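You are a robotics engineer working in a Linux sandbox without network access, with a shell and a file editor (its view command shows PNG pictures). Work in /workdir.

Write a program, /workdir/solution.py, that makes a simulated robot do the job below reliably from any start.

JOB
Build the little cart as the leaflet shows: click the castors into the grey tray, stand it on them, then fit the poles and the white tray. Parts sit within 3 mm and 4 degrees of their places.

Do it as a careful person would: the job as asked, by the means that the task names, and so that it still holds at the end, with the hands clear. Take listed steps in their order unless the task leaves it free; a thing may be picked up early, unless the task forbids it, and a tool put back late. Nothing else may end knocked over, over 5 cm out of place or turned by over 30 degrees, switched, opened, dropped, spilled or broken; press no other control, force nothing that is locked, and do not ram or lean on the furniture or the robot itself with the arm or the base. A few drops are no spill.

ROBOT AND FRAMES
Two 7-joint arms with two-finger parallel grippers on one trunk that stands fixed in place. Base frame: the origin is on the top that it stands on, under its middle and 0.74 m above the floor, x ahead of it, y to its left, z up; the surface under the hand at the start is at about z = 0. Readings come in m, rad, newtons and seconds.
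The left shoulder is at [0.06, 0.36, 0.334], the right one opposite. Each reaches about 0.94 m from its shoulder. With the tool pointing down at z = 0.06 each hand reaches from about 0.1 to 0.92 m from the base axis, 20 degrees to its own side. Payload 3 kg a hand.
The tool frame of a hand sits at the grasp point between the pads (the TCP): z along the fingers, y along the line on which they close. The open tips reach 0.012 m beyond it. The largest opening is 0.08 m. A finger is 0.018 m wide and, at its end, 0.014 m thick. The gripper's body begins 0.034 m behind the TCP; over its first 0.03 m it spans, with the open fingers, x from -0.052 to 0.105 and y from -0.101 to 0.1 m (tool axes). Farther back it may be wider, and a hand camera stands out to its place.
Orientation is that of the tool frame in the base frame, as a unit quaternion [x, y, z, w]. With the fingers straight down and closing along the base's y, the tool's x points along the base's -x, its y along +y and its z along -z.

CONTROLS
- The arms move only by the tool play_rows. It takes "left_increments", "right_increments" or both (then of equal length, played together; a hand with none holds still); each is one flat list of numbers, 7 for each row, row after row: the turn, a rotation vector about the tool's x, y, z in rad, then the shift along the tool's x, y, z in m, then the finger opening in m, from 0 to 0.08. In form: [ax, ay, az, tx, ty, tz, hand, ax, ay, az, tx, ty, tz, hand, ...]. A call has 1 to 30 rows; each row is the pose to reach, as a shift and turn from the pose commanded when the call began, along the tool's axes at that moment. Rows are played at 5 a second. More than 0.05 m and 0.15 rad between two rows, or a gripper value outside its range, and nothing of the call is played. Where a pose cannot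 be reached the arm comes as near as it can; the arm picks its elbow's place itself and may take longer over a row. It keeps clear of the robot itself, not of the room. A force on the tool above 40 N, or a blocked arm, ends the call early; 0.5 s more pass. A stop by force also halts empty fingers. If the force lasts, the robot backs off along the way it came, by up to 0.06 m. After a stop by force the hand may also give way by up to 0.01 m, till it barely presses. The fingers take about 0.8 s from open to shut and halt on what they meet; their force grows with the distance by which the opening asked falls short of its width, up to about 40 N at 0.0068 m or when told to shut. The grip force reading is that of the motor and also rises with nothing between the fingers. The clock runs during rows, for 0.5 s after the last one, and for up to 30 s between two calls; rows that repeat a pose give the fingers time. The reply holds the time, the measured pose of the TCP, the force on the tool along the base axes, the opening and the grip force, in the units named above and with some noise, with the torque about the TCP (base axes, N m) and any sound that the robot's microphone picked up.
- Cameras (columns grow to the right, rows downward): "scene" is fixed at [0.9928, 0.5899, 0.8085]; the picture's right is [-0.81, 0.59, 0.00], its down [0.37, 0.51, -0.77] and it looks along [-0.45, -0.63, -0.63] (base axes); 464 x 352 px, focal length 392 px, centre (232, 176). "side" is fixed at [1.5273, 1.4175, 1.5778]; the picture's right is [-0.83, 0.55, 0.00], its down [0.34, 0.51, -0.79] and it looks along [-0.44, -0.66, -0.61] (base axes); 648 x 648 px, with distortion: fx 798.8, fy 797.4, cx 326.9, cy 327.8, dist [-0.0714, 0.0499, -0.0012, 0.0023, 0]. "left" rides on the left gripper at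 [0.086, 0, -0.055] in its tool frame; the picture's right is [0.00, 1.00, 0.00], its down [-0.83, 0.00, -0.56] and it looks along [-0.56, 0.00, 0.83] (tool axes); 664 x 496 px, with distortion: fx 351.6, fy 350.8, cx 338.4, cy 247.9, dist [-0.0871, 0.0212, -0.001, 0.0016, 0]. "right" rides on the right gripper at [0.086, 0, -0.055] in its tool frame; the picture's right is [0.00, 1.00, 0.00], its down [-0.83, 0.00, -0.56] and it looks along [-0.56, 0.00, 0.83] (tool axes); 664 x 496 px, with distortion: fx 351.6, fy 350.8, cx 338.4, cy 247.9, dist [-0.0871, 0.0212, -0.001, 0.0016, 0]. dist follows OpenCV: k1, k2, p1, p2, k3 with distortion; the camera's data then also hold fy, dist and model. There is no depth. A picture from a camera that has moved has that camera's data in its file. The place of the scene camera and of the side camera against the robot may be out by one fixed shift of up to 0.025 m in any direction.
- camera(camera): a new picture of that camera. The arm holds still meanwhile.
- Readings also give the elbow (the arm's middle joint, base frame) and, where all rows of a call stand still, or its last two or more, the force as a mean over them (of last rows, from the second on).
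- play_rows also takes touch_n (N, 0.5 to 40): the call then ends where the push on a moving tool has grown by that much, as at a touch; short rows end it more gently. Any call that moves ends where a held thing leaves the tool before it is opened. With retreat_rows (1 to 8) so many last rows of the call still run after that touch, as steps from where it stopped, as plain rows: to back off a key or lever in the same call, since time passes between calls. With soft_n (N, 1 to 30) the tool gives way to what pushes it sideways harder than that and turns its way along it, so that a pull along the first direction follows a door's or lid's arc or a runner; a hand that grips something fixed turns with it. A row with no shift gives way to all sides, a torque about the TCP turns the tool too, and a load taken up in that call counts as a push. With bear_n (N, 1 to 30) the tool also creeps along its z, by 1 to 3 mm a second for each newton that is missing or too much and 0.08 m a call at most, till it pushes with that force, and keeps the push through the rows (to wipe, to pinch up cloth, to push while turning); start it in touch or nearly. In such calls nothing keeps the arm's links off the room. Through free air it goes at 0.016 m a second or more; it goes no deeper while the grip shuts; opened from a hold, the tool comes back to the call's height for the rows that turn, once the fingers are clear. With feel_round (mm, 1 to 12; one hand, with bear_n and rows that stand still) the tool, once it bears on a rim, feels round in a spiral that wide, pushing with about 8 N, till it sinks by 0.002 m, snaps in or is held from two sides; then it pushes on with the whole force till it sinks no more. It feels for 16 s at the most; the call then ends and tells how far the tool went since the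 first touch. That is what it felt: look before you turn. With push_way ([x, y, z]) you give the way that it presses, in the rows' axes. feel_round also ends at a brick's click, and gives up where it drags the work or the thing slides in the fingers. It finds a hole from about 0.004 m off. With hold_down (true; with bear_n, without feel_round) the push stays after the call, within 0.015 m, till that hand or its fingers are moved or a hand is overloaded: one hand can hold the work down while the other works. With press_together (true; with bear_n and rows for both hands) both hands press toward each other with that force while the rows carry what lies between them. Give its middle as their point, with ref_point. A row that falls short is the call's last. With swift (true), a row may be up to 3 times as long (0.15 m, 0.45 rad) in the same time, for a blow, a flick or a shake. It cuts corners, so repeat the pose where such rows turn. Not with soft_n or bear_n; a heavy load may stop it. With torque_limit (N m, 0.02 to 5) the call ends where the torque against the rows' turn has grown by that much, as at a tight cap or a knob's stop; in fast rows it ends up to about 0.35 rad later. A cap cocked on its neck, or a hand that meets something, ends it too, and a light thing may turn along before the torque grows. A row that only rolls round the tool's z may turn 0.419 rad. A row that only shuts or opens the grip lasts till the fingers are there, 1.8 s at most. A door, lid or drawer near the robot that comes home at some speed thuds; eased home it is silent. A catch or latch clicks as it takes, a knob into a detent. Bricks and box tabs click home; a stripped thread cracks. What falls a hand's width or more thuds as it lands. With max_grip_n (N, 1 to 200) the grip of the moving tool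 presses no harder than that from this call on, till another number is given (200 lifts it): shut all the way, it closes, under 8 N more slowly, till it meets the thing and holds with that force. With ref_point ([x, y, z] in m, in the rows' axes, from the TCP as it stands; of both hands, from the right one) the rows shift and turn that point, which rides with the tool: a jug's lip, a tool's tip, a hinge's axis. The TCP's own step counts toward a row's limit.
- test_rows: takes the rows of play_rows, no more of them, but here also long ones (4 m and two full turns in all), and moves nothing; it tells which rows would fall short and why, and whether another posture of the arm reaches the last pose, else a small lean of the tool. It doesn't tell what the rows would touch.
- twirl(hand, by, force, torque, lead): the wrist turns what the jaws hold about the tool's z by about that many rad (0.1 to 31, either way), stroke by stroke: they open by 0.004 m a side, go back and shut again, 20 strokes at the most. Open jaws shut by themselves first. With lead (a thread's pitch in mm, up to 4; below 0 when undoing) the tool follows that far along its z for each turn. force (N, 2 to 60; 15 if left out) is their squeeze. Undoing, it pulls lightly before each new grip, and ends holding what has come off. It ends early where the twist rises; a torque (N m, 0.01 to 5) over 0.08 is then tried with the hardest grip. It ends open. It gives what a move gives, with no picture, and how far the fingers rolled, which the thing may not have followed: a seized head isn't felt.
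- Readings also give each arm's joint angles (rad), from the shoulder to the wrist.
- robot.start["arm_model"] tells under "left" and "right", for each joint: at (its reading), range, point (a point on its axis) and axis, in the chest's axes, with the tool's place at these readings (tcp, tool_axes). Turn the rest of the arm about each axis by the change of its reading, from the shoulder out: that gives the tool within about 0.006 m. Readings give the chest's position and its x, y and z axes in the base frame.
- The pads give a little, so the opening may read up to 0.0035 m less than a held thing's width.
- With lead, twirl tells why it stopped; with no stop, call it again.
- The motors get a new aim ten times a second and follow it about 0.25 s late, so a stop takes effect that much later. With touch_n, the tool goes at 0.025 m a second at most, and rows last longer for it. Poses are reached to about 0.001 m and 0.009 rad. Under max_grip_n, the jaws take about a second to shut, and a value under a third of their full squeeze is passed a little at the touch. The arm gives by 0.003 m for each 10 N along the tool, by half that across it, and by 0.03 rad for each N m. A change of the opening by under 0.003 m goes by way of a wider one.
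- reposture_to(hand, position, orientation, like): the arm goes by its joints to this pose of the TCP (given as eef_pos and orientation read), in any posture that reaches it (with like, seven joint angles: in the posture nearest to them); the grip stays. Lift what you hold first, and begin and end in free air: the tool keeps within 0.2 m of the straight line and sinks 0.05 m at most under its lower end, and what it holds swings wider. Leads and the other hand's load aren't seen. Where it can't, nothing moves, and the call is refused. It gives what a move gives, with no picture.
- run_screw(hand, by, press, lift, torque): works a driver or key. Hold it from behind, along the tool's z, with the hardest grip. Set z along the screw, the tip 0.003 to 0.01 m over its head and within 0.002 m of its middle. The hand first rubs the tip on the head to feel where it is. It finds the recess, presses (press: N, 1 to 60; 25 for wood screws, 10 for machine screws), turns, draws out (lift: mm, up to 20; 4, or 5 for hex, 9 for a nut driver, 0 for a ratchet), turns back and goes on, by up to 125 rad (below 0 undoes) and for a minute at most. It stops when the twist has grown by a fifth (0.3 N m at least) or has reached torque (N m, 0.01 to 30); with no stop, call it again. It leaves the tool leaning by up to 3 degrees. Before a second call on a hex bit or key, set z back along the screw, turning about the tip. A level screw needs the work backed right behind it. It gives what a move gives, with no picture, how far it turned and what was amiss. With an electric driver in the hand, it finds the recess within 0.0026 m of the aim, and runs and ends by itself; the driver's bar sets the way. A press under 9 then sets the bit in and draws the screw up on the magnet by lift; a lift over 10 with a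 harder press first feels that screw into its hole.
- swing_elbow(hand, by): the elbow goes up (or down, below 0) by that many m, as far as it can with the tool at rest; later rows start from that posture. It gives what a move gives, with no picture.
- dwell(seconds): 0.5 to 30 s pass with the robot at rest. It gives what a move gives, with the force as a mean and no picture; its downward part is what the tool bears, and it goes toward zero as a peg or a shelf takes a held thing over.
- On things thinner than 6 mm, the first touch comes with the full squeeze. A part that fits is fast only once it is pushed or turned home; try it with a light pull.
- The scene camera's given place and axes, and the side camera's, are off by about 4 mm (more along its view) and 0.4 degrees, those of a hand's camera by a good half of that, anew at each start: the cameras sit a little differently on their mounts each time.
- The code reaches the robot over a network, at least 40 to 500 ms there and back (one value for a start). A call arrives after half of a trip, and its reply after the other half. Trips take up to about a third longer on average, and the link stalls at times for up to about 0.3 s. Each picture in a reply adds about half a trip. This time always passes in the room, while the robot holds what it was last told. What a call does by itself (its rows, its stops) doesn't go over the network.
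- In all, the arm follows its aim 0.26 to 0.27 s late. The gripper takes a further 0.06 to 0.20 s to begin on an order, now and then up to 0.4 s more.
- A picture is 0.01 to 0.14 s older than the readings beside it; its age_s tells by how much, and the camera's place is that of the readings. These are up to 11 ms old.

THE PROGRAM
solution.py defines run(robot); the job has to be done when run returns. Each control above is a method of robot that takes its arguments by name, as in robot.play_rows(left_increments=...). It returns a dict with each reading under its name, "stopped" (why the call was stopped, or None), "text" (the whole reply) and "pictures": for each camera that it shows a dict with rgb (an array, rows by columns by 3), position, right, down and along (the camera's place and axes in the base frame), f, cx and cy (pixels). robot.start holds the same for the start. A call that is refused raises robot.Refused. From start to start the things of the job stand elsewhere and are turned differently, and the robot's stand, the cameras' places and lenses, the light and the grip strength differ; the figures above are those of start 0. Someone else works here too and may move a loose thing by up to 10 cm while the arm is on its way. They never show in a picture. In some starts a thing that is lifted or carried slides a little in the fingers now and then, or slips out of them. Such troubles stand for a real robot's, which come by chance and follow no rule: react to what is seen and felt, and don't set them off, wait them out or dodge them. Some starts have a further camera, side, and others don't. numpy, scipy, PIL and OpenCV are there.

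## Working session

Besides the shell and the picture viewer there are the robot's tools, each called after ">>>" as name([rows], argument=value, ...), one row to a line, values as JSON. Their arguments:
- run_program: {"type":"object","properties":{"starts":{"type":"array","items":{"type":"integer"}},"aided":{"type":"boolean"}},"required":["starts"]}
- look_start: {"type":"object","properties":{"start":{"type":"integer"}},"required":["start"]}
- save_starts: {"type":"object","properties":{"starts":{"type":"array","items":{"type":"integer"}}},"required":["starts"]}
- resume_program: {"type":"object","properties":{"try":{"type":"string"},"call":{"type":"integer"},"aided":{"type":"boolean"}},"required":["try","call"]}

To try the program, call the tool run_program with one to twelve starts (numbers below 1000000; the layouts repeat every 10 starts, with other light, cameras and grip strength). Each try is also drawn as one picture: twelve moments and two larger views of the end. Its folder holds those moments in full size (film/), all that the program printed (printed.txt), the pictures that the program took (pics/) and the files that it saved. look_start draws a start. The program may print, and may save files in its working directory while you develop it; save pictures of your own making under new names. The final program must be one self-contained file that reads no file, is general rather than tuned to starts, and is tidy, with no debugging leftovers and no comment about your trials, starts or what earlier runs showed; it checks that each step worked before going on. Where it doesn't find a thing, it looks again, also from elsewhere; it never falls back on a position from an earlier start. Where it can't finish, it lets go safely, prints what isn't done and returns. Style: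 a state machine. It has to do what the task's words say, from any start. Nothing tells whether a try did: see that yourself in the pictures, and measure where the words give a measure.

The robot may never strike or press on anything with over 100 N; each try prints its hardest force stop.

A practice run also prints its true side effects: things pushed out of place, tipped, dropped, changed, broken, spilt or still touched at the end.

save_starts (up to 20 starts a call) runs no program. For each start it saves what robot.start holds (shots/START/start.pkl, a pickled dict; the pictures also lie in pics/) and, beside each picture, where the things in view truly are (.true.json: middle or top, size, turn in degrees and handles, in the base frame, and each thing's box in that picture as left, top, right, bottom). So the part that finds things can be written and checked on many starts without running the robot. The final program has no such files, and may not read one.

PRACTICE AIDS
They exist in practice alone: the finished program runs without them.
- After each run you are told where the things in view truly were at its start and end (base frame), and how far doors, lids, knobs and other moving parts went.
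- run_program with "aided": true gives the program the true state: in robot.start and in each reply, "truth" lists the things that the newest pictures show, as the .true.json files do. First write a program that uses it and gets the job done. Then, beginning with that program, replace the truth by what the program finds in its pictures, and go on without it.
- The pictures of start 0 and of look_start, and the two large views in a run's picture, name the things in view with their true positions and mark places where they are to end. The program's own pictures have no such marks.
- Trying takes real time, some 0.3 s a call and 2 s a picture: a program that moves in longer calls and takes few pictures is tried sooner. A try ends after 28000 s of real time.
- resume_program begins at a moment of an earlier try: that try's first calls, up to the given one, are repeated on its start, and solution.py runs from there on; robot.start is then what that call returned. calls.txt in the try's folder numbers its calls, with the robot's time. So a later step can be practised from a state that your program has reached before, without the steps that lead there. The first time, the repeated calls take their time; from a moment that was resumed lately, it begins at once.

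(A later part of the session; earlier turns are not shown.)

```bash
cd /workdir && cat src/e_arms.py
```

```text
# -------------------------------------------------------------------------------- arms

class Chain:
    """The joints of one arm, to foresee what it reaches and where its links will be."""

    # Balls that cover the right forearm: from the wrist's middle, along the forearm and along the wrist's axis.
    FOREARM = np.array([(-0.37, 0), (-0.31, 0), (-0.25, 0), (-0.19, 0.03), (-0.13, 0.06), (-0.065, 0.075),
                        (0, 0.08), (0, 0.035), (0, -0.005)])
    RADIUS = 0.065

    def __init__(self, model, chest, tool_pose):
        self.at = np.array(model["at"])
        self.low, self.high = np.array(model["range"]).T + [[0.06], [-0.06]]
        self.points = apply(chest, model["point"])
        self.axes = unit(np.array(model["axis"]) @ chest[:3, :3].T)
        self.tool = tool_pose
        self.mirror = np.sign(self.axes[4] @ (self.points[4] - self.points[3]))

    def forward(self, joints):
        frame, points, directions = np.eye(4), [], []
        for point, axis, change in zip(self.points, self.axes, joints - self.at):
            points.append(frame[:3, :3] @ point + frame[:3, 3])
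            directions.append(frame[:3, :3] @ axis)
            rotation = cv2.Rodrigues(axis * change)[0]
            frame = frame @ pose(point - rotation @ point, rotation)
        return frame @ self.tool, np.array(points), np.array(directions)

    def follow(self, poses, joints):
        """The joint angles at each pose of a path, or None if the arm falls short."""
        postures = []
        for target in poses:
            for _ in range(12):
                frame, points, directions = self.forward(joints)
                miss = np.r_[target[:3, 3] - frame[:3, 3], 0.3 * rotation_vector(target[:3, :3] @ frame[:3, :3].T)]
                if miss @ miss < 0.002 ** 2:
                    break
                freedom = np.clip(np.minimum(joints - self.low, self.high - joints) / 0.3, 0.15, 1)
                slopes = np.vstack([np.cross(directions, frame[:3, 3] - points).T, 0.3 * directions.T]) * freedom
                step = freedom * (slopes.T @ np.linalg.solve(slopes @ slopes.T + 2e-4 * np.eye(6), miss))
                joints = np.clip(joints + step / max(1.0, np.abs(step).max() / 0.3), self.low, self.high)
            else:
                return None
            postures.append(joints)
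        return postures

    def postures(self, target):
        """Fresh joint angles that reach a pose: with the elbow up, then ever farther to either side."""
        for swing in (0.0, 0.6, -0.6, 1.2, -1.2):
            joints = np.array([-0.6 * swing, 0.3, swing, 1.8, 0.0, 1.25, (self.low[6] + self.high[6]) / 2])
            frame, points, directions = self.forward(joints)
            aside = heading(target[:3, 3] - 0.2 * target[:3, 2] - points[0]) - heading(frame[:3, 3] - points[0])
            joints[0] += np.radians(aside) * np.sign(directions[0, 2])
            frame, _, directions = self.forward(joints)
            joints[6] += np.radians(wrapped(yaw_of(target) - yaw_of(frame))) * np.sign(directions[6, 2])
            joints = np.clip(joints, self.low, self.high)
            followed = self.follow(glide(self.forward(joints)[0], target, 0.1, 25), joints)
            if followed:
                yield followed[-1]

    def forearm(self, joints):
        _, points, directions = self.forward(joints)
        return points[4] + self.mirror * self.FOREARM @ directions[4:6]

    def at_ease(self, joints):
        """Whether the shoulder and the forearm are not twisted far, and the wrist can still turn both ways."""
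        return (np.abs(joints[[0, 2, 4]]) < (1.6, 1.6, 2.4)).all() and self.low[6] + 0.03 < joints[6] < self.high[6] - 0.03

    def links(self, joints):
        _, points, directions = self.forward(joints)
        spine = np.vstack([points[1:4], points[4] + self.mirror * self.FOREARM[[0, 2, 4, 6]] @ directions[4:6]]) / MM
        wrist = (points[4] + np.outer((-0.055, 0.13), self.mirror * directions[5])) / MM
        return [rod(a, b, self.RADIUS / MM) for a, b in (*zip(spine, spine[1:]), wrist)]


HAND_SKIN = skin_of(HAND_SOLIDS, 0.012)


def hand_points(opening, load=()):
    """Points on the hand, its fingers and its load, in the tool's frame."""
    return np.vstack([HAND_SKIN, skin_of(finger_solids(opening), 0.006)] + [solid.skin(0.014)[0] for solid in load])


def camera_pose(position, yaw, pitch):
    """The tool pose that puts the hand's camera at this position."""
    frame = tool(position, yaw, pitch)
    return shifted(frame, -frame[:3, :3] @ CAMERA_AT)


def postures_between(first, last, step):
    return list(np.linspace(first, last, int(np.abs(last - first).max() / step) + 2)[1:])


# A route is a path of the tool, then stops of pose and joint angles, and the joint angles at the end.
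Route = namedtuple("Route", "path stops joints")


class Router:
    """Finds ways among the solids for an arm and for some points that ride on its tool.

    A load is carried as low as it can be, and is not swung out toward the table's edge.
    """

    MARGIN = 0.022
    DESCENT_STEP = 0.011
    HIGHEST = 0.56

    def __init__(self, chain, points, solids, loaded=False):
        self.chain, self.points, self.solids, self.loaded = chain, points, solids, loaded

    def room(self, poses):
        return clearance(self.solids, np.array([apply(frame, self.points) for frame in poses]), 0.03)

    def forearm_clear(self, postures):
        places = np.array([self.chain.forearm(posture) for posture in postures])
        return clearance(self.solids, places, 0.1) > Chain.RADIUS + 0.01

    def follow(self, path, joints, watched=0):
        """The joint angles along a path, if the arm is at ease and clear from the watched pose on; else None."""
        postures = self.chain.follow(path, joints)
        fine = postures and all(map(self.chain.at_ease, postures[watched:])) and self.forearm_clear(postures[watched:])
        return postures if fine else None

    def clear(self, path, end):
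        """Whether a path to or from a tight place comes no nearer to anything than that end of it must."""
        return self.room(path) > min(0.008, self.room([end])) - 0.002

    def uprights(self, start, target):
        """For ever greater heights: the way up from the start and the way down to the target, while both are clear."""
        for height in np.arange(max(start[2, 3], target[2, 3]), self.HIGHEST, 0.02):
            lifted, above = (shifted(end, (height - end[2, 3]) * Z) for end in (start, target))
            rise, descent = glide(start, lifted, 0.02, 7), [above] + glide(above, target, self.DESCENT_STEP, 7)
            if self.room([lifted, above]) >= self.MARGIN:
                if not (self.clear(rise, start) and self.clear(descent, target)):
                    return
                yield rise, descent

    @staticmethod
    def crossings(start, end, extra_turn):
        """Level ways between two poses: straight, bowed, or round a corner with the turn before or after it."""
        straight, way = glide(start, end, 0.03, 6, extra_turn), end[:3, 3] - start[:3, 3]
        yield straight
        if np.linalg.norm(way) < 0.08:
            return
        bulge = np.sin(np.linspace(0, np.pi, len(straight) + 1)[1:])
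        for bow in (0.15, -0.15, 0.3, -0.3):
            yield [shifted(frame, bow * share * np.cross(way, Z)) for frame, share in zip(straight, bulge)]
        for leg in (way * X, way * Y):
            for corner, turns in ((shifted(start, leg), (0, extra_turn)), (shifted(end, leg - way), (extra_turn, 0))):
                yield glide(start, corner, 0.03, 6, turns[0]) + glide(corner, end, 0.03, 6, turns[1])

    def sagging(self, start, across, target):
        """The way from the start to the target that hangs as far under a level crossing as there is room."""
        def room_below(frame):
            most = frame[2, 3] - min(start[2, 3], target[2, 3])
            return next((drop for drop in np.arange(0, most, 0.015)
                         if self.room([shifted(frame, -(drop + 0.015) * Z)]) < self.MARGIN), most)

        drops = np.array([room_below(frame) for frame in across])
        drops = np.minimum(drops, np.minimum(np.r_[drops[1:], across[-1][2, 3] - target[2, 3]],
                                             np.r_[across[0][2, 3] - start[2, 3], drops[:-1]]))
        drops = np.maximum(np.minimum.accumulate(drops), np.minimum.accumulate(drops[::-1])[::-1])
        way = [start] + [shifted(frame, -drop * Z) for frame, drop in zip(across, drops)]
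        path = [frame for a, b in zip(way, way[1:]) for frame in glide(a, b, 0.04, 7)]
        return path + glide(way[-1], target, self.DESCENT_STEP, 7)

    def ways(self, start, target, extra_turn):
        """Clear paths up, across and down to the target, the lowest first."""
        farthest = max(start[0, 3], target[0, 3]) + 0.05 if self.loaded else np.inf
        for rise, descent in self.uprights(start, target):
            for across in self.crossings(rise[-1], descent[0], extra_turn):
                if max(frame[0, 3] for frame in across) < farthest and self.room(across) >= self.MARGIN:
                    if self.loaded:
                        yield self.sagging(start, rise[-1:] + across, target), 1
                    yield rise + across + descent[1:], len(rise)

    def direct(self, start, joints, target, then):
        """The first of these paths that the arm can follow, and after which the further poses are reached."""
        spin = wrapped(yaw_of(target) - yaw_of(start))
        for extra_turn in (0.0, -360.0 * np.sign(spin)):
            if self.follow(glide(start, target, 0.1, 30, extra_turn) + then, joints, -1 - len(then)):
                for path, watched in itertools.islice(self.ways(start, target, extra_turn), 10):
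                    postures = self.follow(path + then, joints, watched)
                    if postures:
                        return Route(path, [], postures[-1])
        return None

    def way_up(self, end, joints, height):
        """A clear path up to a height, if need be with a step aside, and the joint angles along it; or else no move."""
        top = shifted(end, (height - end[2, 3]) * Z)
        for aside in [0 * X] + [turn(Z, yaw) @ X * far for far in (0.08, 0.16) for yaw in range(0, 360, 45)]:
            for corner in (top, shifted(end, aside)) if self.room([shifted(top, aside)]) >= self.MARGIN else ():
                path = [end] + glide(end, corner, 0.02, 7) + glide(corner, shifted(top, aside), 0.02, 7)
                postures = self.clear(path, end) and self.follow(path, joints, 2)
                if postures:
                    return path, postures
        return [end], [joints]

    def by_the_joints(self, start, joints, target, then):
        """A way that goes up if it can, swings into a fresh posture, and comes down in it."""
        arrivals = list(filter(None, (self.follow([target] + then, posture) for posture in self.chain.postures(target))))
        for height in np.arange(max(start[2, 3], target[2, 3]), self.HIGHEST, 0.1) if arrivals else ():
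            rise, (*_, first) = self.way_up(start, joints, height)
            for arrival in arrivals[:3]:
                ascent, postures = self.way_up(target, arrival[0], height)
                swing = postures_between(first, postures[-1], 0.06)
                if self.forearm_clear(swing) and self.room([self.chain.forward(q)[0] for q in swing]) >= self.MARGIN:
                    stops = [(self.chain.forward(q)[0], q) for q in postures_between(first, postures[-1], 0.8)[:-1]]
                    return Route(rise[1:], stops + list(zip(ascent, postures))[::2][::-1], arrival[-1])
        return None

    def route(self, start, joints, target, then, least_room=0.001, may_swing=True):
        """A direct way, or else one by the joints; or None."""
        if self.room([target]) < least_room:
            return None
        direct = self.direct(start, joints, target, then)
        return direct if direct or not may_swing else self.by_the_joints(start, joints, target, then)


class Rig:
    """The robot and its newest readings."""

    def __init__(self, robot):
        self.robot, self.reading = robot, robot.start
        self.left, self.right = Arm(self, "left"), Arm(self, "right")

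    def call(self, control, **arguments):
        try:
            self.reading = getattr(self.robot, control)(**arguments)
        except self.robot.Refused as refusal:
            raise Trouble(f"{control} was refused: {refusal}") from refusal
        return self.reading


class Arm:
    """One arm with its gripper and its camera.  Its load is a list of solids in the tool's frame."""

    def __init__(self, rig, side):
        self.rig, self.side = rig, side
        self.sign = 1 if side == "left" else -1
        self.lens = Lens()
        self.opening = 0.08
        self.bias = np.zeros(3)
        self.load = []
        self.heard_click = False
        self.aim = self.tool
        start = rig.robot.start
        chest = pose(start["chest position"], np.array(start["chest axes"]).T)
        self.chain = Chain(start["arm_model"][side], chest, self.tool)

    def read(self, name):
        return np.array(self.rig.reading[f"{self.side}_{name}"], float)

    @property
    def other(self):
        return self.rig.right if self is self.rig.left else self.rig.left

    @property
    def tool(self):
        return pose(self.read("eef_pos") + self.bias, Rotation.from_quat(self.read("orientation")).as_matrix())

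    @property
    def width(self):
        return float(self.read("grip_width"))

    @property
    def joints(self):
        return self.read("joint angles")

    @property
    def solids(self):
        return self.placed(HAND_SOLIDS + finger_solids(self.width)) + self.chain.links(self.joints)

    @property
    def bulk(self):
        return self.solids + self.placed(self.load)

    def placed(self, solids):
        return [solid.moved(self.tool) for solid in solids]

    def look(self):
        """Take a picture.  The camera's place also tells the small bias of the tool's reading."""
        data = self.rig.robot.camera(camera=self.side)["pictures"][self.side]
        change = np.array(data["position"]) - apply(self.tool, CAMERA_AT)
        self.bias, self.aim = self.bias + change, shifted(self.aim, change)
        return Picture(data, self.lens, self.tool, self.placed(finger_solids(self.width)) + self.other.solids,
                       self.placed(self.load) + self.other.placed(self.other.load))

    def play(self, poses, **options):
        """Go through the poses; returns why the arm stopped early, or None.

        Rows count from the commanded pose, which is not reported.  The aim keeps track of it
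        and is drawn a little toward the measured pose after each call.
        """
        while poses:
            start, rows = self.aim, []
            for target in poses[:30]:
                change = inverse(start) @ target
                rows.append([*rotation_vector(change[:3, :3]), *change[:3, 3], self.opening])
                if np.linalg.norm(rows[-1][:3]) > 2.8:
                    break
            reply = self.rig.call("play_rows", **{f"{self.side}_increments": np.ravel(rows).tolist()}, **options)
            self.heard_click |= "snap" in reply["text"] or "click" in reply["text"]
            end, poses = poses[len(rows) - 1], poses[len(rows):]
            miss = inverse(end) @ self.tool
            miss = np.r_[miss[:3, 3], rotation_vector(miss[:3, :3])]
            if "on the row's line" in (reply["stopped"] or "") and gap_between(start, end)[1] < 1:
                way = unit(end[:3, 3] - start[:3, 3])
                self.aim = shifted(end, way * (way @ (self.tool[:3, 3] - end[:3, 3])))
                return reply["stopped"]
            if reply["stopped"] or "bear_n" in options:
                self.aim = self.tool
                return reply["stopped"]
            if np.linalg.norm(miss[:3]) > 0.012 or np.linalg.norm(miss[3:]) > 0.06:
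                self.swing_to(self.tool, self.joints)
                return "it fell short"
            self.aim = end @ twist(0.3 * miss)
        return None

    def run(self, poses, **options):
        stopped = self.play(poses, **options)
        if stopped:
            raise Trouble(f"the {self.side} arm stopped: {stopped}")

    def move(self, target, step=0.03, **options):
        self.run(glide(self.aim, target, step, 6), **options)

    def shift(self, way, step=0.03, **options):
        self.move(shifted(self.aim, way), step, **options)

    def feel(self, target, force, step=0.005):
        """Move toward the target until something is touched; tells whether something was."""
        stopped = self.play(glide(self.aim, target, step, 2), touch_n=force)
        if stopped and "force" not in stopped:
            raise Trouble(f"the {self.side} arm stopped: {stopped}")
        return bool(stopped)

    def feel_round(self, force):
        """Bear down on a rim and feel round for the hole."""
        self.play([self.aim] * 2, bear_n=force, feel_round=3, push_way=(-self.aim[2, :3]).tolist())

    def grip(self, opening, **options):
        self.opening = opening
        self.play([self.aim] * 3, **options)
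        return self.width

    def try_travel(self, target, solids, then=(), least_room=0.001):
        """Go to the target if there is a clear way; tells whether there was."""
        points = hand_points(max(self.opening, self.width), self.load)
        router = Router(self.chain, points, solids + self.other.bulk, bool(self.load))
        route = router.route(self.aim, self.joints, target, list(then), least_room)
        if route is None:
            return False
        self.run(route.path)
        for frame, posture in route.stops:
            self.swing_to(frame, posture)
        return True

    def swing_to(self, frame, posture):
        reply = self.rig.call("reposture_to", hand=self.side, position=(frame[:3, 3] - self.bias).tolist(),
                              orientation=Rotation.from_matrix(frame[:3, :3]).as_quat().tolist(), like=posture.tolist())
        self.aim = self.tool
        if reply["stopped"]:
            raise Trouble(f"the {self.side} arm stopped: {reply['stopped']}")

    def travel(self, target, solids, then=()):
        if not self.try_travel(target, solids, then):
            raise Trouble(f"the {self.side} arm has no clear way")
```

```bash
cd /workdir && cat src/f_scene.py
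```

```text
# ------------------------------------------------------------------------------- scene

SURE = 0.5
HALF_TURN = pose(rotation=turn(Z, 180))
BELLY_UP = pose(rotation=turn(X, 180))
CART_HEIGHT = 0.089
TOP_ABOVE_CART = POLE_LENGTH - SOCKET_DEPTH - WHITE_SOCKET_DEPTH + WHITE_TRAY.height
TRAY_HALF = (0.140, 0.095)
TABLE = box((-1000, 2000), (-2000, 2000), (-1000, 0))
PEDESTALS = [rod((50, y, 0), (50, y, 200), 105) for y in (-360, 360)]
STRAY = Model([rod((0, 0, -21), (0, 0, 32), 36)], [ring((0, 0, 0), Z, 20)])
ANY_POLE = Model([rod((0, 0, -90), (0, 0, 90), 24)], [ring((0, 0, 0), Z, 8)])


class Thing:
    """A thing of the job.  It may ride on a carrier: another thing, or an arm."""

    def __init__(self, kind, model, frame=np.eye(4), carrier=None):
        self.kind, self.model = kind, model
        self.put(frame, carrier)

    def put(self, frame, carrier):
        self.carrier = carrier
        self.local = inverse(self.base) @ frame

    @property
    def base(self):
        if self.carrier is None:
            return np.eye(4)
        return self.carrier.tool if isinstance(self.carrier, Arm) else self.carrier.frame

    @property
    def frame(self):
        return self.base @ self.local

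    @property
    def centre(self):
        return self.frame[:3, 3]

    @property
    def solids(self):
        return self.model.at(self.frame)

    @property
    def holder(self):
        """The arm that bears it, or None."""
        return self.carrier.holder if isinstance(self.carrier, Thing) else self.carrier


def anything_below(height):
    return box((0, 800), (-800, 600), (-1000, height / MM))


def wall_at(y):
    return box((-1000, 2000), (-2000, y / MM - 5), (0, 2000))


def leaflet_wedge(foot, width):
    """The leaflet as a slab that leans back from the middle of its front edge."""
    return Solid(foot @ pose(rotation=turn(Y, -24)) @ pose([-0.1, 0, 0.15]), [0.1, width / 2 + 0.01, 0.15])


def leaflet_from(patch):
    """The leaflet's wedge from the longest straight stretch in the front of its patch."""
    front = np.array([(patch[patch[:, 1] == y, 0].max(), y, 0) for y in np.unique(patch[:, 1])])
    stretches = [(yaw, local[np.abs(local[:, 0] - x) < 0.003]) for yaw in range(-30, 31)
                 for local in [front @ turn(Z, yaw)] for x in local[::3, 0]]
    yaw, edge = max(stretches, key=lambda stretch: len(stretch[1]))
    sideways = (patch @ turn(Z, yaw))[:, 1]
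    middle = [edge[:, 0].mean() + 0.004, (sideways.min() + sideways.max()) / 2, 0]
    return leaflet_wedge(pose(rotation=turn(Z, yaw)) @ pose(middle), max(np.ptp(sideways), 0.42))


class Scene:
    """What is known of the table and of the things on it."""

    def __init__(self):
        self.grey = Thing("grey tray", GREY_TRAY, pose(rotation=turn(Z, 90)) @ BELLY_UP)
        self.white = Thing("white tray", WHITE_TRAY)
        self.board = Thing("board", BOARD)
        self.things, self.unknown = [], [anything_below(0.2)]
        self.table = np.zeros(CELLS.shape[:2], np.uint8)
        self.wall = wall_at(-0.68)
        self.leaflet = leaflet_wedge(pose([0.33, -0.03, 0]), 0.6)
        self.leaflet_seen = self.disturbed = False

    def on(self, carrier, kind=None):
        return [thing for thing in self.things if thing.carrier is carrier and kind in (None, thing.kind)]

    def count(self, kind):
        return sum(thing.kind == kind for thing in self.things)

    def whole(self, thing):
        """The solids of a thing and of all that rides on it."""
        return thing.solids + [solid for rider in self.on(thing) for solid in self.whole(rider)]

    def riding(self, thing):
        """The solids that are carried along with a thing in a hand."""
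        return [solid for rider in self.on(thing) if rider.holder for solid in rider.solids]

    def screens(self, *left_out):
        return [solid for thing in self.things if not thing.holder and thing not in left_out for solid in thing.solids]

    def with_riders(self, *things):
        return [*things] + [rider for thing in things for rider in self.on(thing)]

    def obstacles(self, *left_out):
        """All that a hand may meet, but for some things and what rides on them."""
        return [TABLE, self.wall, self.leaflet] + PEDESTALS + self.unknown + self.screens(*self.with_riders(*left_out))

    @property
    def trays(self):
        return self.grey, self.white

    @property
    def cart_stands(self):
        """Whether the grey tray stands level on its castors."""
        grey = self.grey
        return not grey.holder and angle_between(grey.frame[:3, 2], Z) < 2 and abs(grey.centre[2] - CART_HEIGHT) < 0.005

    @property
    def poles_fitted(self):
        return len(self.on(self.grey, "pole")) == 4

    def confirm(self, thing, pictures, sigmas=FLAT, spreads=(0.004, 0.012), pivot=None):
        """Fit a thing near its known pose and keep the result, if the pictures bear it out."""
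        screens = self.screens(thing) + self.riding(thing)
        best, share = thing.frame, 0.0
        for spread in spreads:
            frame, share_now = fit(thing.model, thing.frame, pictures, sigmas, spread, screens, pivot)
            if share_now > share:
                best, share = frame, share_now
            if share > 0.7:
                break
        if share > SURE:
            thing.put(best, thing.carrier)
        return share > SURE

    def confirm_standing(self, part, pictures):
        """The same for a part that stands in a hole, where it may lean.  One good picture will do."""
        foot = part.frame @ pose(-0.075 * (part.kind == "pole") * np.sign(part.frame[2, 2]) * Z)
        choices = [pictures] + [[picture] for picture in pictures] * (len(pictures) > 1)
        return any(self.confirm(part, chosen, IN_A_HOLE, (0.003, 0.008), foot) for chosen in choices)

    def in_view(self, thing, pictures):
        points = apply(thing.frame, thing.model.edges[:, :3])
        return np.mean(np.any([picture.shows(points) for picture in pictures], axis=0)) > 0.6

    def stays(self, thing, pictures):
        """Whether nothing speaks against a tray or the board being where it was."""
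        return thing in self.things and bool(
            thing.holder or not self.in_view(thing, pictures) or self.confirm(thing, pictures))

    def update(self, pictures):
        """Take stock from pictures of the table.  What is in a hand, in the cart or out of view is kept."""
        self.things = [thing for thing in self.things if thing in (self.board, self.grey, self.white)
                       or thing.holder or thing.carrier is self.grey or not self.in_view(thing, pictures)]
        self.table |= table_top(pictures)
        self.wall = wall_at(CELLS[self.table > 0][:, 1].min())
        self.find_board(pictures)
        self.find_trays(pictures)
        if not any(tray.holder for tray in self.trays):
            self.find_the_rest(pictures)
        self.unknown = []

    def enter(self, thing, frame, share, pictures):
        """Enter a tray or the board that a search has found, if the pictures bear it out."""
        if thing is not self.board and frame[:3, 0] @ thing.frame[:3, 0] < 0:
            frame = frame @ HALF_TURN
        self.things = [other for other in self.things if other is not thing]
        thing.put(frame, None)
        if not self.confirm(thing, pictures) and share < 0.62:
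            raise Trouble(f"the {thing.kind} is not found")
        self.things.append(thing)

    def find_board(self, pictures):
        """Find the board, and the parts that stand in its holes."""
        board = self.board
        if not self.stays(board, pictures):
            self.enter(board, *search(BOARD, pictures, woodlike, 0.009, (0.155, 0.095), (pose(), HALF_TURN)), pictures)
        parts = [Thing("pole", POLE, board.frame @ seat, board) for seat in self.free_seats(board, BOARD_POLE_SEATS)]
        parts += [Thing("castor", CASTOR, board.frame @ seat, board) for seat in self.free_seats(board, BOARD_CASTOR_SEATS)]
        parts = [part for part in parts if self.in_view(part, pictures)
                 and covered(pictures, np.array([[*part.centre[:2], z] for z in np.linspace(0.048, 0.064, 5)]))]
        self.things += parts
        for part in parts:
            if not self.confirm_standing(part, pictures):
                self.things.remove(part)
                if part.kind == "pole":
                    self.things.append(Thing("unknown", ANY_POLE, part.frame, board))

    def find_trays(self, pictures):
        """Find the trays that have moved, a lost one first.  Once the poles are in, the white one may be on them."""
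        grey, white = self.trays
        if white.carrier is grey:
            white.put(white.frame, None)
        for tray in sorted((white, grey) if self.poles_fitted else (grey, white), key=lambda tray: tray in self.things):
            if self.stays(tray, pictures):
                continue
            if tray is grey and not white.holder and white.centre[2] > TOP_ABOVE_CART and self.poles_fitted:
                grey.put(pose([*white.centre[:2], CART_HEIGHT], turn(Z, heading(grey.frame[:3, 0]) + wrapped(
                    heading(white.frame[:3, 0]) - heading(grey.frame[:3, 0]), 180))), None)
            else:
                self.enter(tray, *self.search_tray(tray, pictures), pictures)
        above = apply(inverse(grey.frame) @ white.frame, POSTS) - TOP_ABOVE_CART * Z
        if not white.holder and np.abs(np.abs(above) - np.abs(POSTS)).max() < 0.012:
            white.put(white.frame, grey)

    def search_tray(self, tray, pictures):
        """The pose of a tray and its support: level on the table or the poles, or after a mishap anyhow."""
        if tray is self.grey:
            stances = [BELLY_UP] + [pose(CART_HEIGHT * Z)] * (len(self.on(tray, "castor")) == 4)
        else:
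            stances = [pose(WHITE_TRAY.height * Z)] + [pose((CART_HEIGHT + TOP_ABOVE_CART) * Z)] * self.poles_fitted
        others = [other for other in self.trays if other is not tray and other in self.things and not other.holder]
        frame, share = best_of(search(tray.model, pictures, plasticlike, tray.model.hull.moved(stance).bounds[1, 2],
                                      TRAY_HALF, [stance], [other.centre for other in others]) for stance in stances)
        if not self.disturbed:
            return frame, share
        wheels = [HOOD.moved(castor.local) for castor in self.on(tray, "castor")]
        screens = self.screens(self.board, tray, *self.on(tray)) + [self.leaflet] + PEDESTALS
        level = fit(tray.model, frame, pictures, FLAT, 0.004, screens + [wheel.moved(frame) for wheel in wheels])
        print("level", level[0][:3, 3], level[0][:3, 2], level[1])  # dev
        if level[1] > 0.78:
            return level
        floors = self.board.solids + [other.model.hull.moved(other.frame) for other in others]
        leaning = locate_tray(tray.model, wheels, pictures, self.table, screens, floors)
        print("leaning", leaning[0][:3, 3], leaning[0][:3, 2], leaning[1])  # dev
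        return leaning if leaning[1] > level[1] + 0.05 else level

    def find_the_rest(self, pictures):
        """Enter the leaflet, and whatever lies loose on the table, the board or a tray."""
        def loose(*more_screens):
            return unexplained(pictures, self.table, heights(self.board.solids),
                               self.screens(self.board) + holes + PEDESTALS + list(more_screens))

        def is_leaflet(patch):
            return len(patch) * CELL ** 2 > 0.006 and patch[:, 0].mean() < 0.4

        holes = [solid.moved(self.board.frame) for solid in BOARD_HOLE_MOUTHS]
        if not self.leaflet_seen or any(map(is_leaflet, loose(self.leaflet))):
            for patch in filter(is_leaflet, loose()):
                self.leaflet, self.leaflet_seen = leaflet_from(patch), True
        found = loose(self.leaflet)
        for tray in self.trays if self.count("castor") < 4 else ():
            found += dark_patches(pictures, tray.solids[0], self.screens(*self.trays, self.board))
        for patch in sorted(found, key=len, reverse=True):
            if all(np.linalg.norm(patch.mean(0) - other.centre) > 0.04 for other in self.on(None, "stray")):
                self.things.append(Thing("stray", STRAY, pose(patch.mean(0))))

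    def guess_pole(self, pictures):
        """The likeliest pose of a loose pole, or None if nothing in the pictures looks like one."""
        trays, poles = self.trays, [thing for thing in self.things if thing.kind == "pole"]
        rims = [solid for tray in trays for solid in tray.solids if solid.bounds[1, 2] > tray.solids[0].bounds[1, 2]]
        screens = rims + [pole.solids[0] for pole in poles] + [self.leaflet] + PEDESTALS
        solids = [solid for thing in (*trays, *poles, self.board) for solid in thing.solids] + [TABLE]
        frame, likeness = locate_pole(pictures, self.table, screens, [tray.solids[0] for tray in trays], solids)
        print("pole guess", frame[:3, 3], frame[:3, 2], likeness)  # dev
        return frame if likeness > 0.35 * len(pictures) else None

    def enter_pole(self, guess, pictures):
        """Enter a loose pole, if the pictures show one about there.  It takes the place of what was not known."""
        vague = [thing for thing in self.things if thing.kind in ("stray", "unknown")]
        frame, share = best_of(fit(POLE, guess @ pose(slide * Z), pictures, FREE, 0.004, self.screens(*vague))
                               for slide in np.arange(-0.03, 0.031, 0.01))
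        print("pole fit", frame[:3, 3], frame[:3, 2], share)  # dev
        if share > SURE:
            sunk = POLE_RADIUS - clearance(self.screens(*vague) + [TABLE], apply(frame, POLE_SPINE))
            pole = Thing("pole", POLE, pose(frame[:3, 3] + np.clip(sunk, 0, 0.003) * Z, axes(frame[:3, 2], Z + 0.01 * X)))
            skin = skin_of(pole.solids, 0.01)
            self.things = [pole] + [t for t in self.things if t not in vague or clearance(t.solids, skin) > 0.01]
        return share > SURE

    def free_seats(self, carrier, frames):
        taken = [thing.local[:3, 3] for thing in self.on(carrier)]
        return [frame for frame in frames if all(np.linalg.norm(frame[:3, 3] - other) > 0.03 for other in taken)]

    def table_seats(self, part, stances, near, step, count=12):
        """Poses in which a part has room all round on the table, with their costs: near a point and away from the edge."""
        inland = cv2.distanceTransform(self.table, cv2.DIST_L2, 3) * CELL
        costs = (5 * np.linalg.norm(CELLS - near[:2], axis=-1) + 15 * (0.15 - inland).clip(0))[::step, ::step].ravel()
        spots = np.insert(CELLS[::step, ::step].reshape(-1, 2), 2, 0.0, 1)
        around = [solid for solid in self.obstacles(part) if solid is not TABLE]
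        skin = apply(inverse(part.frame), skin_of(self.whole(part), 0.014))
        radius = max(np.sort(np.ptp(skin, axis=0))[1] / 2, 0.05)
        room = np.min([solid.distance(spots + 0.005 * Z) for solid in around] + [under(spots, inland) - 0.01], axis=0)
        found = []
        for k in np.flatnonzero(room > radius)[np.argsort(costs[room > radius])]:
            for frame in (shifted(stance, spots[k]) for stance in stances):
                points = apply(frame, skin)
                margin = min(clearance(around, points, 0.04), under(points, inland).min())
                found += [(frame, costs[k] + 30 * (0.04 - margin))] * bool(margin > 0.012)
            if len(found) >= count * len(stances):
                break
        return sorted(found, key=lambda seat: seat[1])
```

```bash
cd /workdir && cat src/g_planning.py
```

```text
# ---------------------------------------------------------------------------- planning

# A grasp is the tool's pose in the frame of a part; a rough one will only do to bring the part to
# where it is taken anew.  A seat is a pose of the part on a carrier (None for the table or the
# air), how deep it goes in, and the force that tells it is home.
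Grasp = namedtuple("Grasp", "frame opening width cost rough", defaults=(False,))
Seat = namedtuple("Seat", "carrier local depth force cost", defaults=(0.0, 3.0, 0.0))
Plan = namedtuple("Plan", "grasp seat")

HOVER = 0.025
LIFT = 0.045


def seat_frame(seat):
    return seat.local if seat.carrier is None else seat.carrier.frame @ seat.local


def attitude(grasp):
    return tuple(grasp.frame[:3, :3].round(2).ravel())


def hover(seat, grasp):
    """The tool's pose with the part a little above its seat."""
    return shifted(seat_frame(seat) @ grasp.frame, (seat.depth + HOVER) * Z)


def withdrawn(frame, distance):
    """A tool pose drawn back from a grasp, as nearly straight up as the open fingers allow."""
    slope = frame[2, 1]
    return shifted(frame, distance * unit(Z - slope * frame[:3, 1] - slope ** 2 * frame[:3, 2]))


def spun(frame, step):
    """The pose turned about the vertical through its origin, all the way round."""
    return [pose(frame[:3, 3], turn(Z, yaw) @ frame[:3, :3]) for yaw in range(0, 360, step)]


def castor_grasps():
    """By the faces of the wheel from all round, or by the tread beside the stem.

    Those are shunned from which the camera sees the wheel alone, and not how the stem points.
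    """
    grasps = []
    for angle, side in itertools.product(range(-170, 181, 10), (0, 180)):
        by_faces = pose(rotation=turn(Y, angle) @ turn(Z, side))
        blind = 2.0 * (angle_between(apply(by_faces, CAMERA_AT), -Z) < 30)
        grasps += [Grasp(by_faces @ pose(0.005 * Z), 0.056, WHEEL_WIDTH, blind),
                   Grasp(by_faces @ pose(-0.002 * Z), 0.056, WHEEL_WIDTH, blind + 0.3),
                   Grasp(by_faces @ pose(-0.006 * Z), 0.044, WHEEL_WIDTH, blind + 1)]
        if abs(angle) <= 90:
            by_tread = pose(rotation=turn(X, angle) @ turn(Z, side + 90)) @ pose(-0.005 * Z)
            grasps.append(Grasp(by_tread, 0.068, 0.0445, 4.0))
    return grasps


def castor_pinches():
    """Rough grasps with the fingertips: askew by the faces, or across the wheel in any direction."""
    skin = skin_of(CASTOR.solids + [TAB], 0.003)

    def pinch(frame, cost):
        points = apply(inverse(frame), skin)
        met = points[(np.abs(points[:, 0]) < 0.009) & (points[:, 2] < 0.012), 1]
        width = np.ptp(met)
        return Grasp(frame @ pose((met.min() + width / 2) * Y), round(width + 0.014, 3), min(width, 0.047), cost, True)

    grasps = []
    for angle, side in itertools.product(range(0, 360, 15), (0, 180)):
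        for (axis, back), skew in itertools.product(((X, 0.01), (Z, 0.005)), (-20, 20)):
            grasps.append(pinch(pose(rotation=turn(Y, angle) @ turn(Z, side) @ turn(axis, skew)) @ pose(-back * Z), 6))
        for roll, skew in itertools.product(range(-90, 91, 15), (0, -18, 18)):
            across = pose(rotation=turn(Y, angle) @ turn(X, roll) @ turn(Z, side + 90) @ turn(X, skew))
            back = 0.007 + 0.009 * np.sin(np.radians(roll)) ** 2
            grasps.append(pinch(across @ pose(-back * Z), 5 + abs(skew) / 6))
    return [grasp for grasp in grasps if grasp.opening < 0.068]


def pole_grasps():
    """Near an end: from beyond it, or aslant from the pole's x, which is up when it lies; else roughly, farther in."""
    grasps = []
    for end in (0, 180):
        near_end = pose(rotation=turn(X, end)) @ pose((POLE_LENGTH / 2 - 0.021) * Z)
        grasps += [Grasp(frame @ pose(rotation=DOWN), 0.036, 2 * POLE_RADIUS, 0.0) for frame in spun(near_end, 30)]
        for inward, roll, lean, side in itertools.product((0, 0.045), (0, -15, 15), range(-30, 31, 15), (0, 180)):
            aslant = pose(-inward * Z, turn(Z, roll) @ turn(Y, 90 + lean) @ DOWN @ turn(Z, side))
            back = 0.007 + 0.00014 * abs(lean)
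            grasps.append(Grasp(near_end @ aslant @ pose(-back * Z), 0.03, 2 * POLE_RADIUS,
                                1 + (abs(lean) + abs(roll)) / 30, bool(inward) or lean > 0))
    return grasps


def tray_grasps(tray):
    """By a long wall from the open side, best in its middle and square to it; or roughly, by a rib on the belly."""
    grasps = []
    for side, yaw in itertools.product((-1, 1), (0, 180)):
        for along, lean in itertools.product((0, -0.04, 0.04), (0, -25, 25)):
            depth = 0.002 if lean else 0.005
            wall = pose([along, side * WALL_Y, tray.rim - depth], turn(Y, lean) @ turn(Z, yaw) @ DOWN)
            grasps.append(Grasp(wall, 0.036, 0.0035, 100 * abs(along) + abs(lean) / 5))
        for along in (0, -0.008, 0.008):
            rib = pose([along, side * RIB_Y, -tray.height - 0.0015], turn(Z, yaw))
            grasps.append(Grasp(rib, 0.03, 0.004, 30 * abs(along), True))
    return grasps


GRASPS = {"castor": castor_grasps() + castor_pinches(), "pole": pole_grasps(),
          "grey tray": tray_grasps(GREY_TRAY), "white tray": tray_grasps(WHITE_TRAY)}


class Planner:
    """Chooses a grasp and a seat for a part so that the hand has room at both and gets there.

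    The seats come in tiers.  The first holds those where the part is to end; from a seat of a
    later tier it has to be taken anew, for a seat of an earlier one.  The later seats of a tray
    are in the air, and there it is the other hand that takes it.
    """

    MOST_ROUTES = 40
    MOST_ROUGH_GRASPS = 120

    def __init__(self, scene, arm, part, tiers=(), shunned=(), left_out=()):
        self.arm, self.neighbour, self.tiers, self.shunned = arm, arm.other.bulk, tiers, shunned
        self.hands_over = part in scene.trays and len(tiers) > 1
        self.most_tilt = {"castor": 72, "pole": 95}.get(part.kind, 106)
        self.own = [solid.moved(inverse(part.frame)) for solid in scene.whole(part)]
        self.around = scene.obstacles(part, *left_out)
        self.roofs = [] if part in scene.trays else scene.screens(part, *scene.with_riders(scene.board, *left_out))
        self.hands, self.tables = {}, []
        grasps = GRASPS[part.kind]
        if part not in scene.trays:
            rough = self.roomy([] if part.holder else [grasp for grasp in grasps if grasp.rough], part.frame)
            grasps = [grasp for grasp in grasps if not grasp.rough] + rough[:self.MOST_ROUGH_GRASPS]
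        self.grasps = [g for g in grasps if clearance(self.own, apply(g.frame, self.hand(g)), 0.01) > 0.0005]

    def successor(self):
        """The planner for the hand that takes the part anew."""
        twin = copy.copy(self)
        if self.hands_over:
            twin.arm, twin.neighbour = self.arm.other, []
        return twin

    def hand(self, grasp):
        if grasp.opening not in self.hands:
            self.hands[grasp.opening] = hand_points(grasp.opening)
        return self.hands[grasp.opening]

    def strain(self, grasp, frame):
        """A cost that grows as the open hand leans or gets less room, with the part at this pose."""
        frame = frame @ grasp.frame
        if -frame[2, 2] < np.cos(np.radians(self.most_tilt)):
            return np.inf
        room = clearance(self.around, apply(frame, self.hand(grasp)), 0.014)
        return np.inf if room < 0.0015 else ((0.014 - room) / 0.009) ** 2 + (tilt(frame) / 45) ** 2

    def roomy(self, grasps, start):
        """Those of the grasps for which there is room at a start pose, the cheapest first."""
        costs = np.array([grasp.cost + self.strain(grasp, start) for grasp in grasps])
        return [grasps[k] for k in np.argsort(costs)[:np.isfinite(costs).sum()]]

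    def table(self, tier):
        """For the seats of a tier: the strains by seat and grasp, and the cost of going on from each seat."""
        while len(self.tables) <= tier:
            seats = self.tiers[len(self.tables)]
            strains = np.array([[self.strain(grasp, frame) for grasp in self.grasps] for frame in map(seat_frame, seats)])
            strains = strains.reshape(len(seats), len(self.grasps))
            onward = np.array([seat.cost for seat in seats], float)
            if self.tables:
                ends = np.vstack([earlier + cost[:, None] for earlier, cost in self.tables]).min(0, initial=np.inf)
                onward += 2 + (strains + ends + [grasp.cost for grasp in self.grasps]).min(1, initial=np.inf)
            self.tables.append((strains, onward))
        return self.tables[tier]

    def way_out(self, start, grasp):
        """The shifts that lift the part, after drawing it out from under what is over it; or None."""
        def covered(slide):
            return hidden(self.roofs, start[:3, 3] + slide + 10 * Z, skin + slide + 0.005 * Z, -0.001).any()

        skin = apply(start, skin_of(self.own, 0.014))
        if not covered(0 * X):
            return [LIFT * Z]
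        points = np.vstack([skin, apply(start @ grasp.frame, self.hand(grasp))])
        least = min(clearance(self.around, points + 0.003 * Z), 0.003) - 0.001
        for far, yaw in itertools.product(np.arange(0.03, 0.19, 0.03), heading(start[:3, 2]) + np.arange(0, 360, 45)):
            slide = far * turn(Z, yaw) @ X
            swept = points + 0.003 * Z + np.outer(np.linspace(0, 1, int(far / 0.01)), slide)[:, None]
            if not covered(slide * (1 - 0.012 / far)) and clearance(self.around, swept) > least:
                return [0.003 * Z, slide, LIFT * Z]
        return None

    def approach(self, start, grasp):
        """The tool's pose and the joint angles once the part is lifted, or None if the arm does not get to it."""
        arm = self.arm
        if start is None:
            return arm.aim, arm.joints
        there = start @ grasp.frame
        if any((np.array(gap_between(there, other)) < (0.03, 15)).all() for other in self.shunned):
            return None
        shifts = self.way_out(start, grasp)
        if shifts is None:
            return None
        then = [there] + [shifted(there, way) for way in np.cumsum(shifts, axis=0)]
        solids = self.around + self.neighbour + [solid.moved(start) for solid in self.own]
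        route = Router(arm.chain, self.hand(grasp), solids).route(arm.aim, arm.joints, withdrawn(there, LIFT), then)
        return route and (then[-1], route.joints)

    def within_reach(self, start):
        """The grasps to which the arm gets at a start pose, the cheapest first, and one for each attitude of the hand."""
        seen = set()
        for grasp in self.roomy(self.grasps, start):
            if attitude(grasp) not in seen and self.approach(start, grasp):
                yield grasp
            seen.add(attitude(grasp))

    def carry(self, lifted, joints, grasp, seat, may_swing=True):
        """The route on which the part gets over its seat, or None."""
        load = hand_points(grasp.width, [solid.moved(inverse(grasp.frame)) for solid in self.own])
        router = Router(self.arm.chain, load, self.around + self.neighbour, True)
        return router.route(lifted, joints, hover(seat, grasp), [seat_frame(seat) @ grasp.frame], may_swing=may_swing)

    def suits(self, grasp, tier):
        last = tier == len(self.tiers) - 1
        return grasp.rough == last if self.hands_over else last or not grasp.rough

    def options(self, tier, start, held):
        """The pairs of grasp and seat in a tier that leave the hand room, the cheapest first."""
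        seats, grasps = self.tiers[tier], [held] if held else self.grasps
        first = [np.inf if not self.suits(grasp, tier) else 0.0 if held else grasp.cost + self.strain(grasp, start)
                 for grasp in grasps]
        if not seats or np.isinf(first).all():
            return []
        frames = np.array([grasp.frame for grasp in grasps])
        if held:
            picks = self.arm.aim[None]
            onward = self.table(tier)[1] if tier else np.array([seat.cost for seat in seats])
            costs = np.array([[self.strain(held, seat_frame(seat))] for seat in seats])
        else:
            picks, (strains, onward) = start @ frames, self.table(tier)
            costs = strains + first
        puts = np.array([seat_frame(seat) for seat in seats])[:, None] @ frames
        turns = np.abs(wrapped(yaw_of(picks) - yaw_of(self.arm.aim))) + np.abs(wrapped(yaw_of(puts) - yaw_of(picks)))
        costs = costs + onward[:, None] + turns / 900
        order = np.argsort(costs, axis=None)[:np.isfinite(costs).sum()]
        return [Plan(grasps[g], seats[s]) for s, g in zip(*np.unravel_index(order, costs.shape))]

    def choose(self, start=None, held=None, tiers=None):
        """The best plan for the part, which lies at a start pose or is held by a grasp; or None.

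        A plan in which the arm has to swing the part round by its joints is the last resort of its tier.
        """
        approaches = {}
        for tier in range(len(self.tiers) if tiers is None else tiers):
            refused, dead_ends, last_resort = set(), set(), None
            for grasp, seat in self.options(tier, start, held):
                way = attitude(grasp)
                if way not in approaches:
                    approaches[way] = self.approach(start, grasp)
                if not approaches[way] or (way, id(seat)) in refused or id(seat) in dead_ends:
                    continue
                route = self.carry(*approaches[way], grasp, seat, last_resort is None)
                refused.add((way, id(seat)))
                if route and tier and not self.successor().choose(seat_frame(seat), tiers=tier):
                    dead_ends.add(id(seat))
                elif route and route.stops:
                    last_resort = Plan(grasp, seat)
                elif route:
                    return Plan(grasp, seat)
                if len(refused) + 3 * len(dead_ends) > self.MOST_ROUTES:
                    break
            if last_resort:
                return last_resort
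        return None


def clearings(scene, arm, part):
    """The trays that keep a hand from a part, each with seats on the table where it would not; the best first."""
    def hinders(tray, points):
        return clearance(scene.whole(tray), points) < 0.01

    def keeps_off(tray, frame, points):
        return clearance(scene.whole(tray), apply(tray.frame @ inverse(frame), points), 0.03) > 0.022

    trays = [tray for tray in scene.trays if not hidden(tray.solids[:1], part.centre - Z, part.centre[None])[0]]
    planner, upward = Planner(scene, arm, part, left_out=trays), np.outer(np.arange(0, 0.2, 0.04), Z)[:, None]
    over_part, found = skin_of(part.solids, 0.014) + upward[1:], []
    hands = [(grasp.cost / 4, apply(part.frame @ grasp.frame, planner.hand(grasp)[::3]) + upward)
             for grasp in itertools.islice(planner.within_reach(part.frame), 24)]
    for tray in trays:
        spaces = [(cost + 4 * any(hinders(other, hand) for other in trays if other is not tray), hand)
                  for cost, hand in hands if hinders(tray, hand) or hinders(tray, over_part)]
        spaces.sort(key=lambda space: space[0])
        stances = spun(pose(tray.centre * Z, axes(Z * np.sign(tray.frame[2, 2]), tray.frame[:3, 0])), 30)
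        seats = []
        for frame, cost in scene.table_seats(tray, stances[:4] + stances[-3:], tray.centre, 5, 200) if spaces else ():
            cost += next((extra for extra, hand in spaces if keeps_off(tray, frame, hand)), np.inf)
            if np.isfinite(cost):
                cost += 3 * (not keeps_off(tray, frame, over_part)) + gap_between(frame, tray.frame)[1] / 90
                seats.append(Seat(None, frame, cost=cost))
        if seats:
            found.append((tray, sorted(seats, key=lambda seat: seat.cost)[:30]))
    return sorted(found, key=lambda clearing: clearing[1][0].cost)
```

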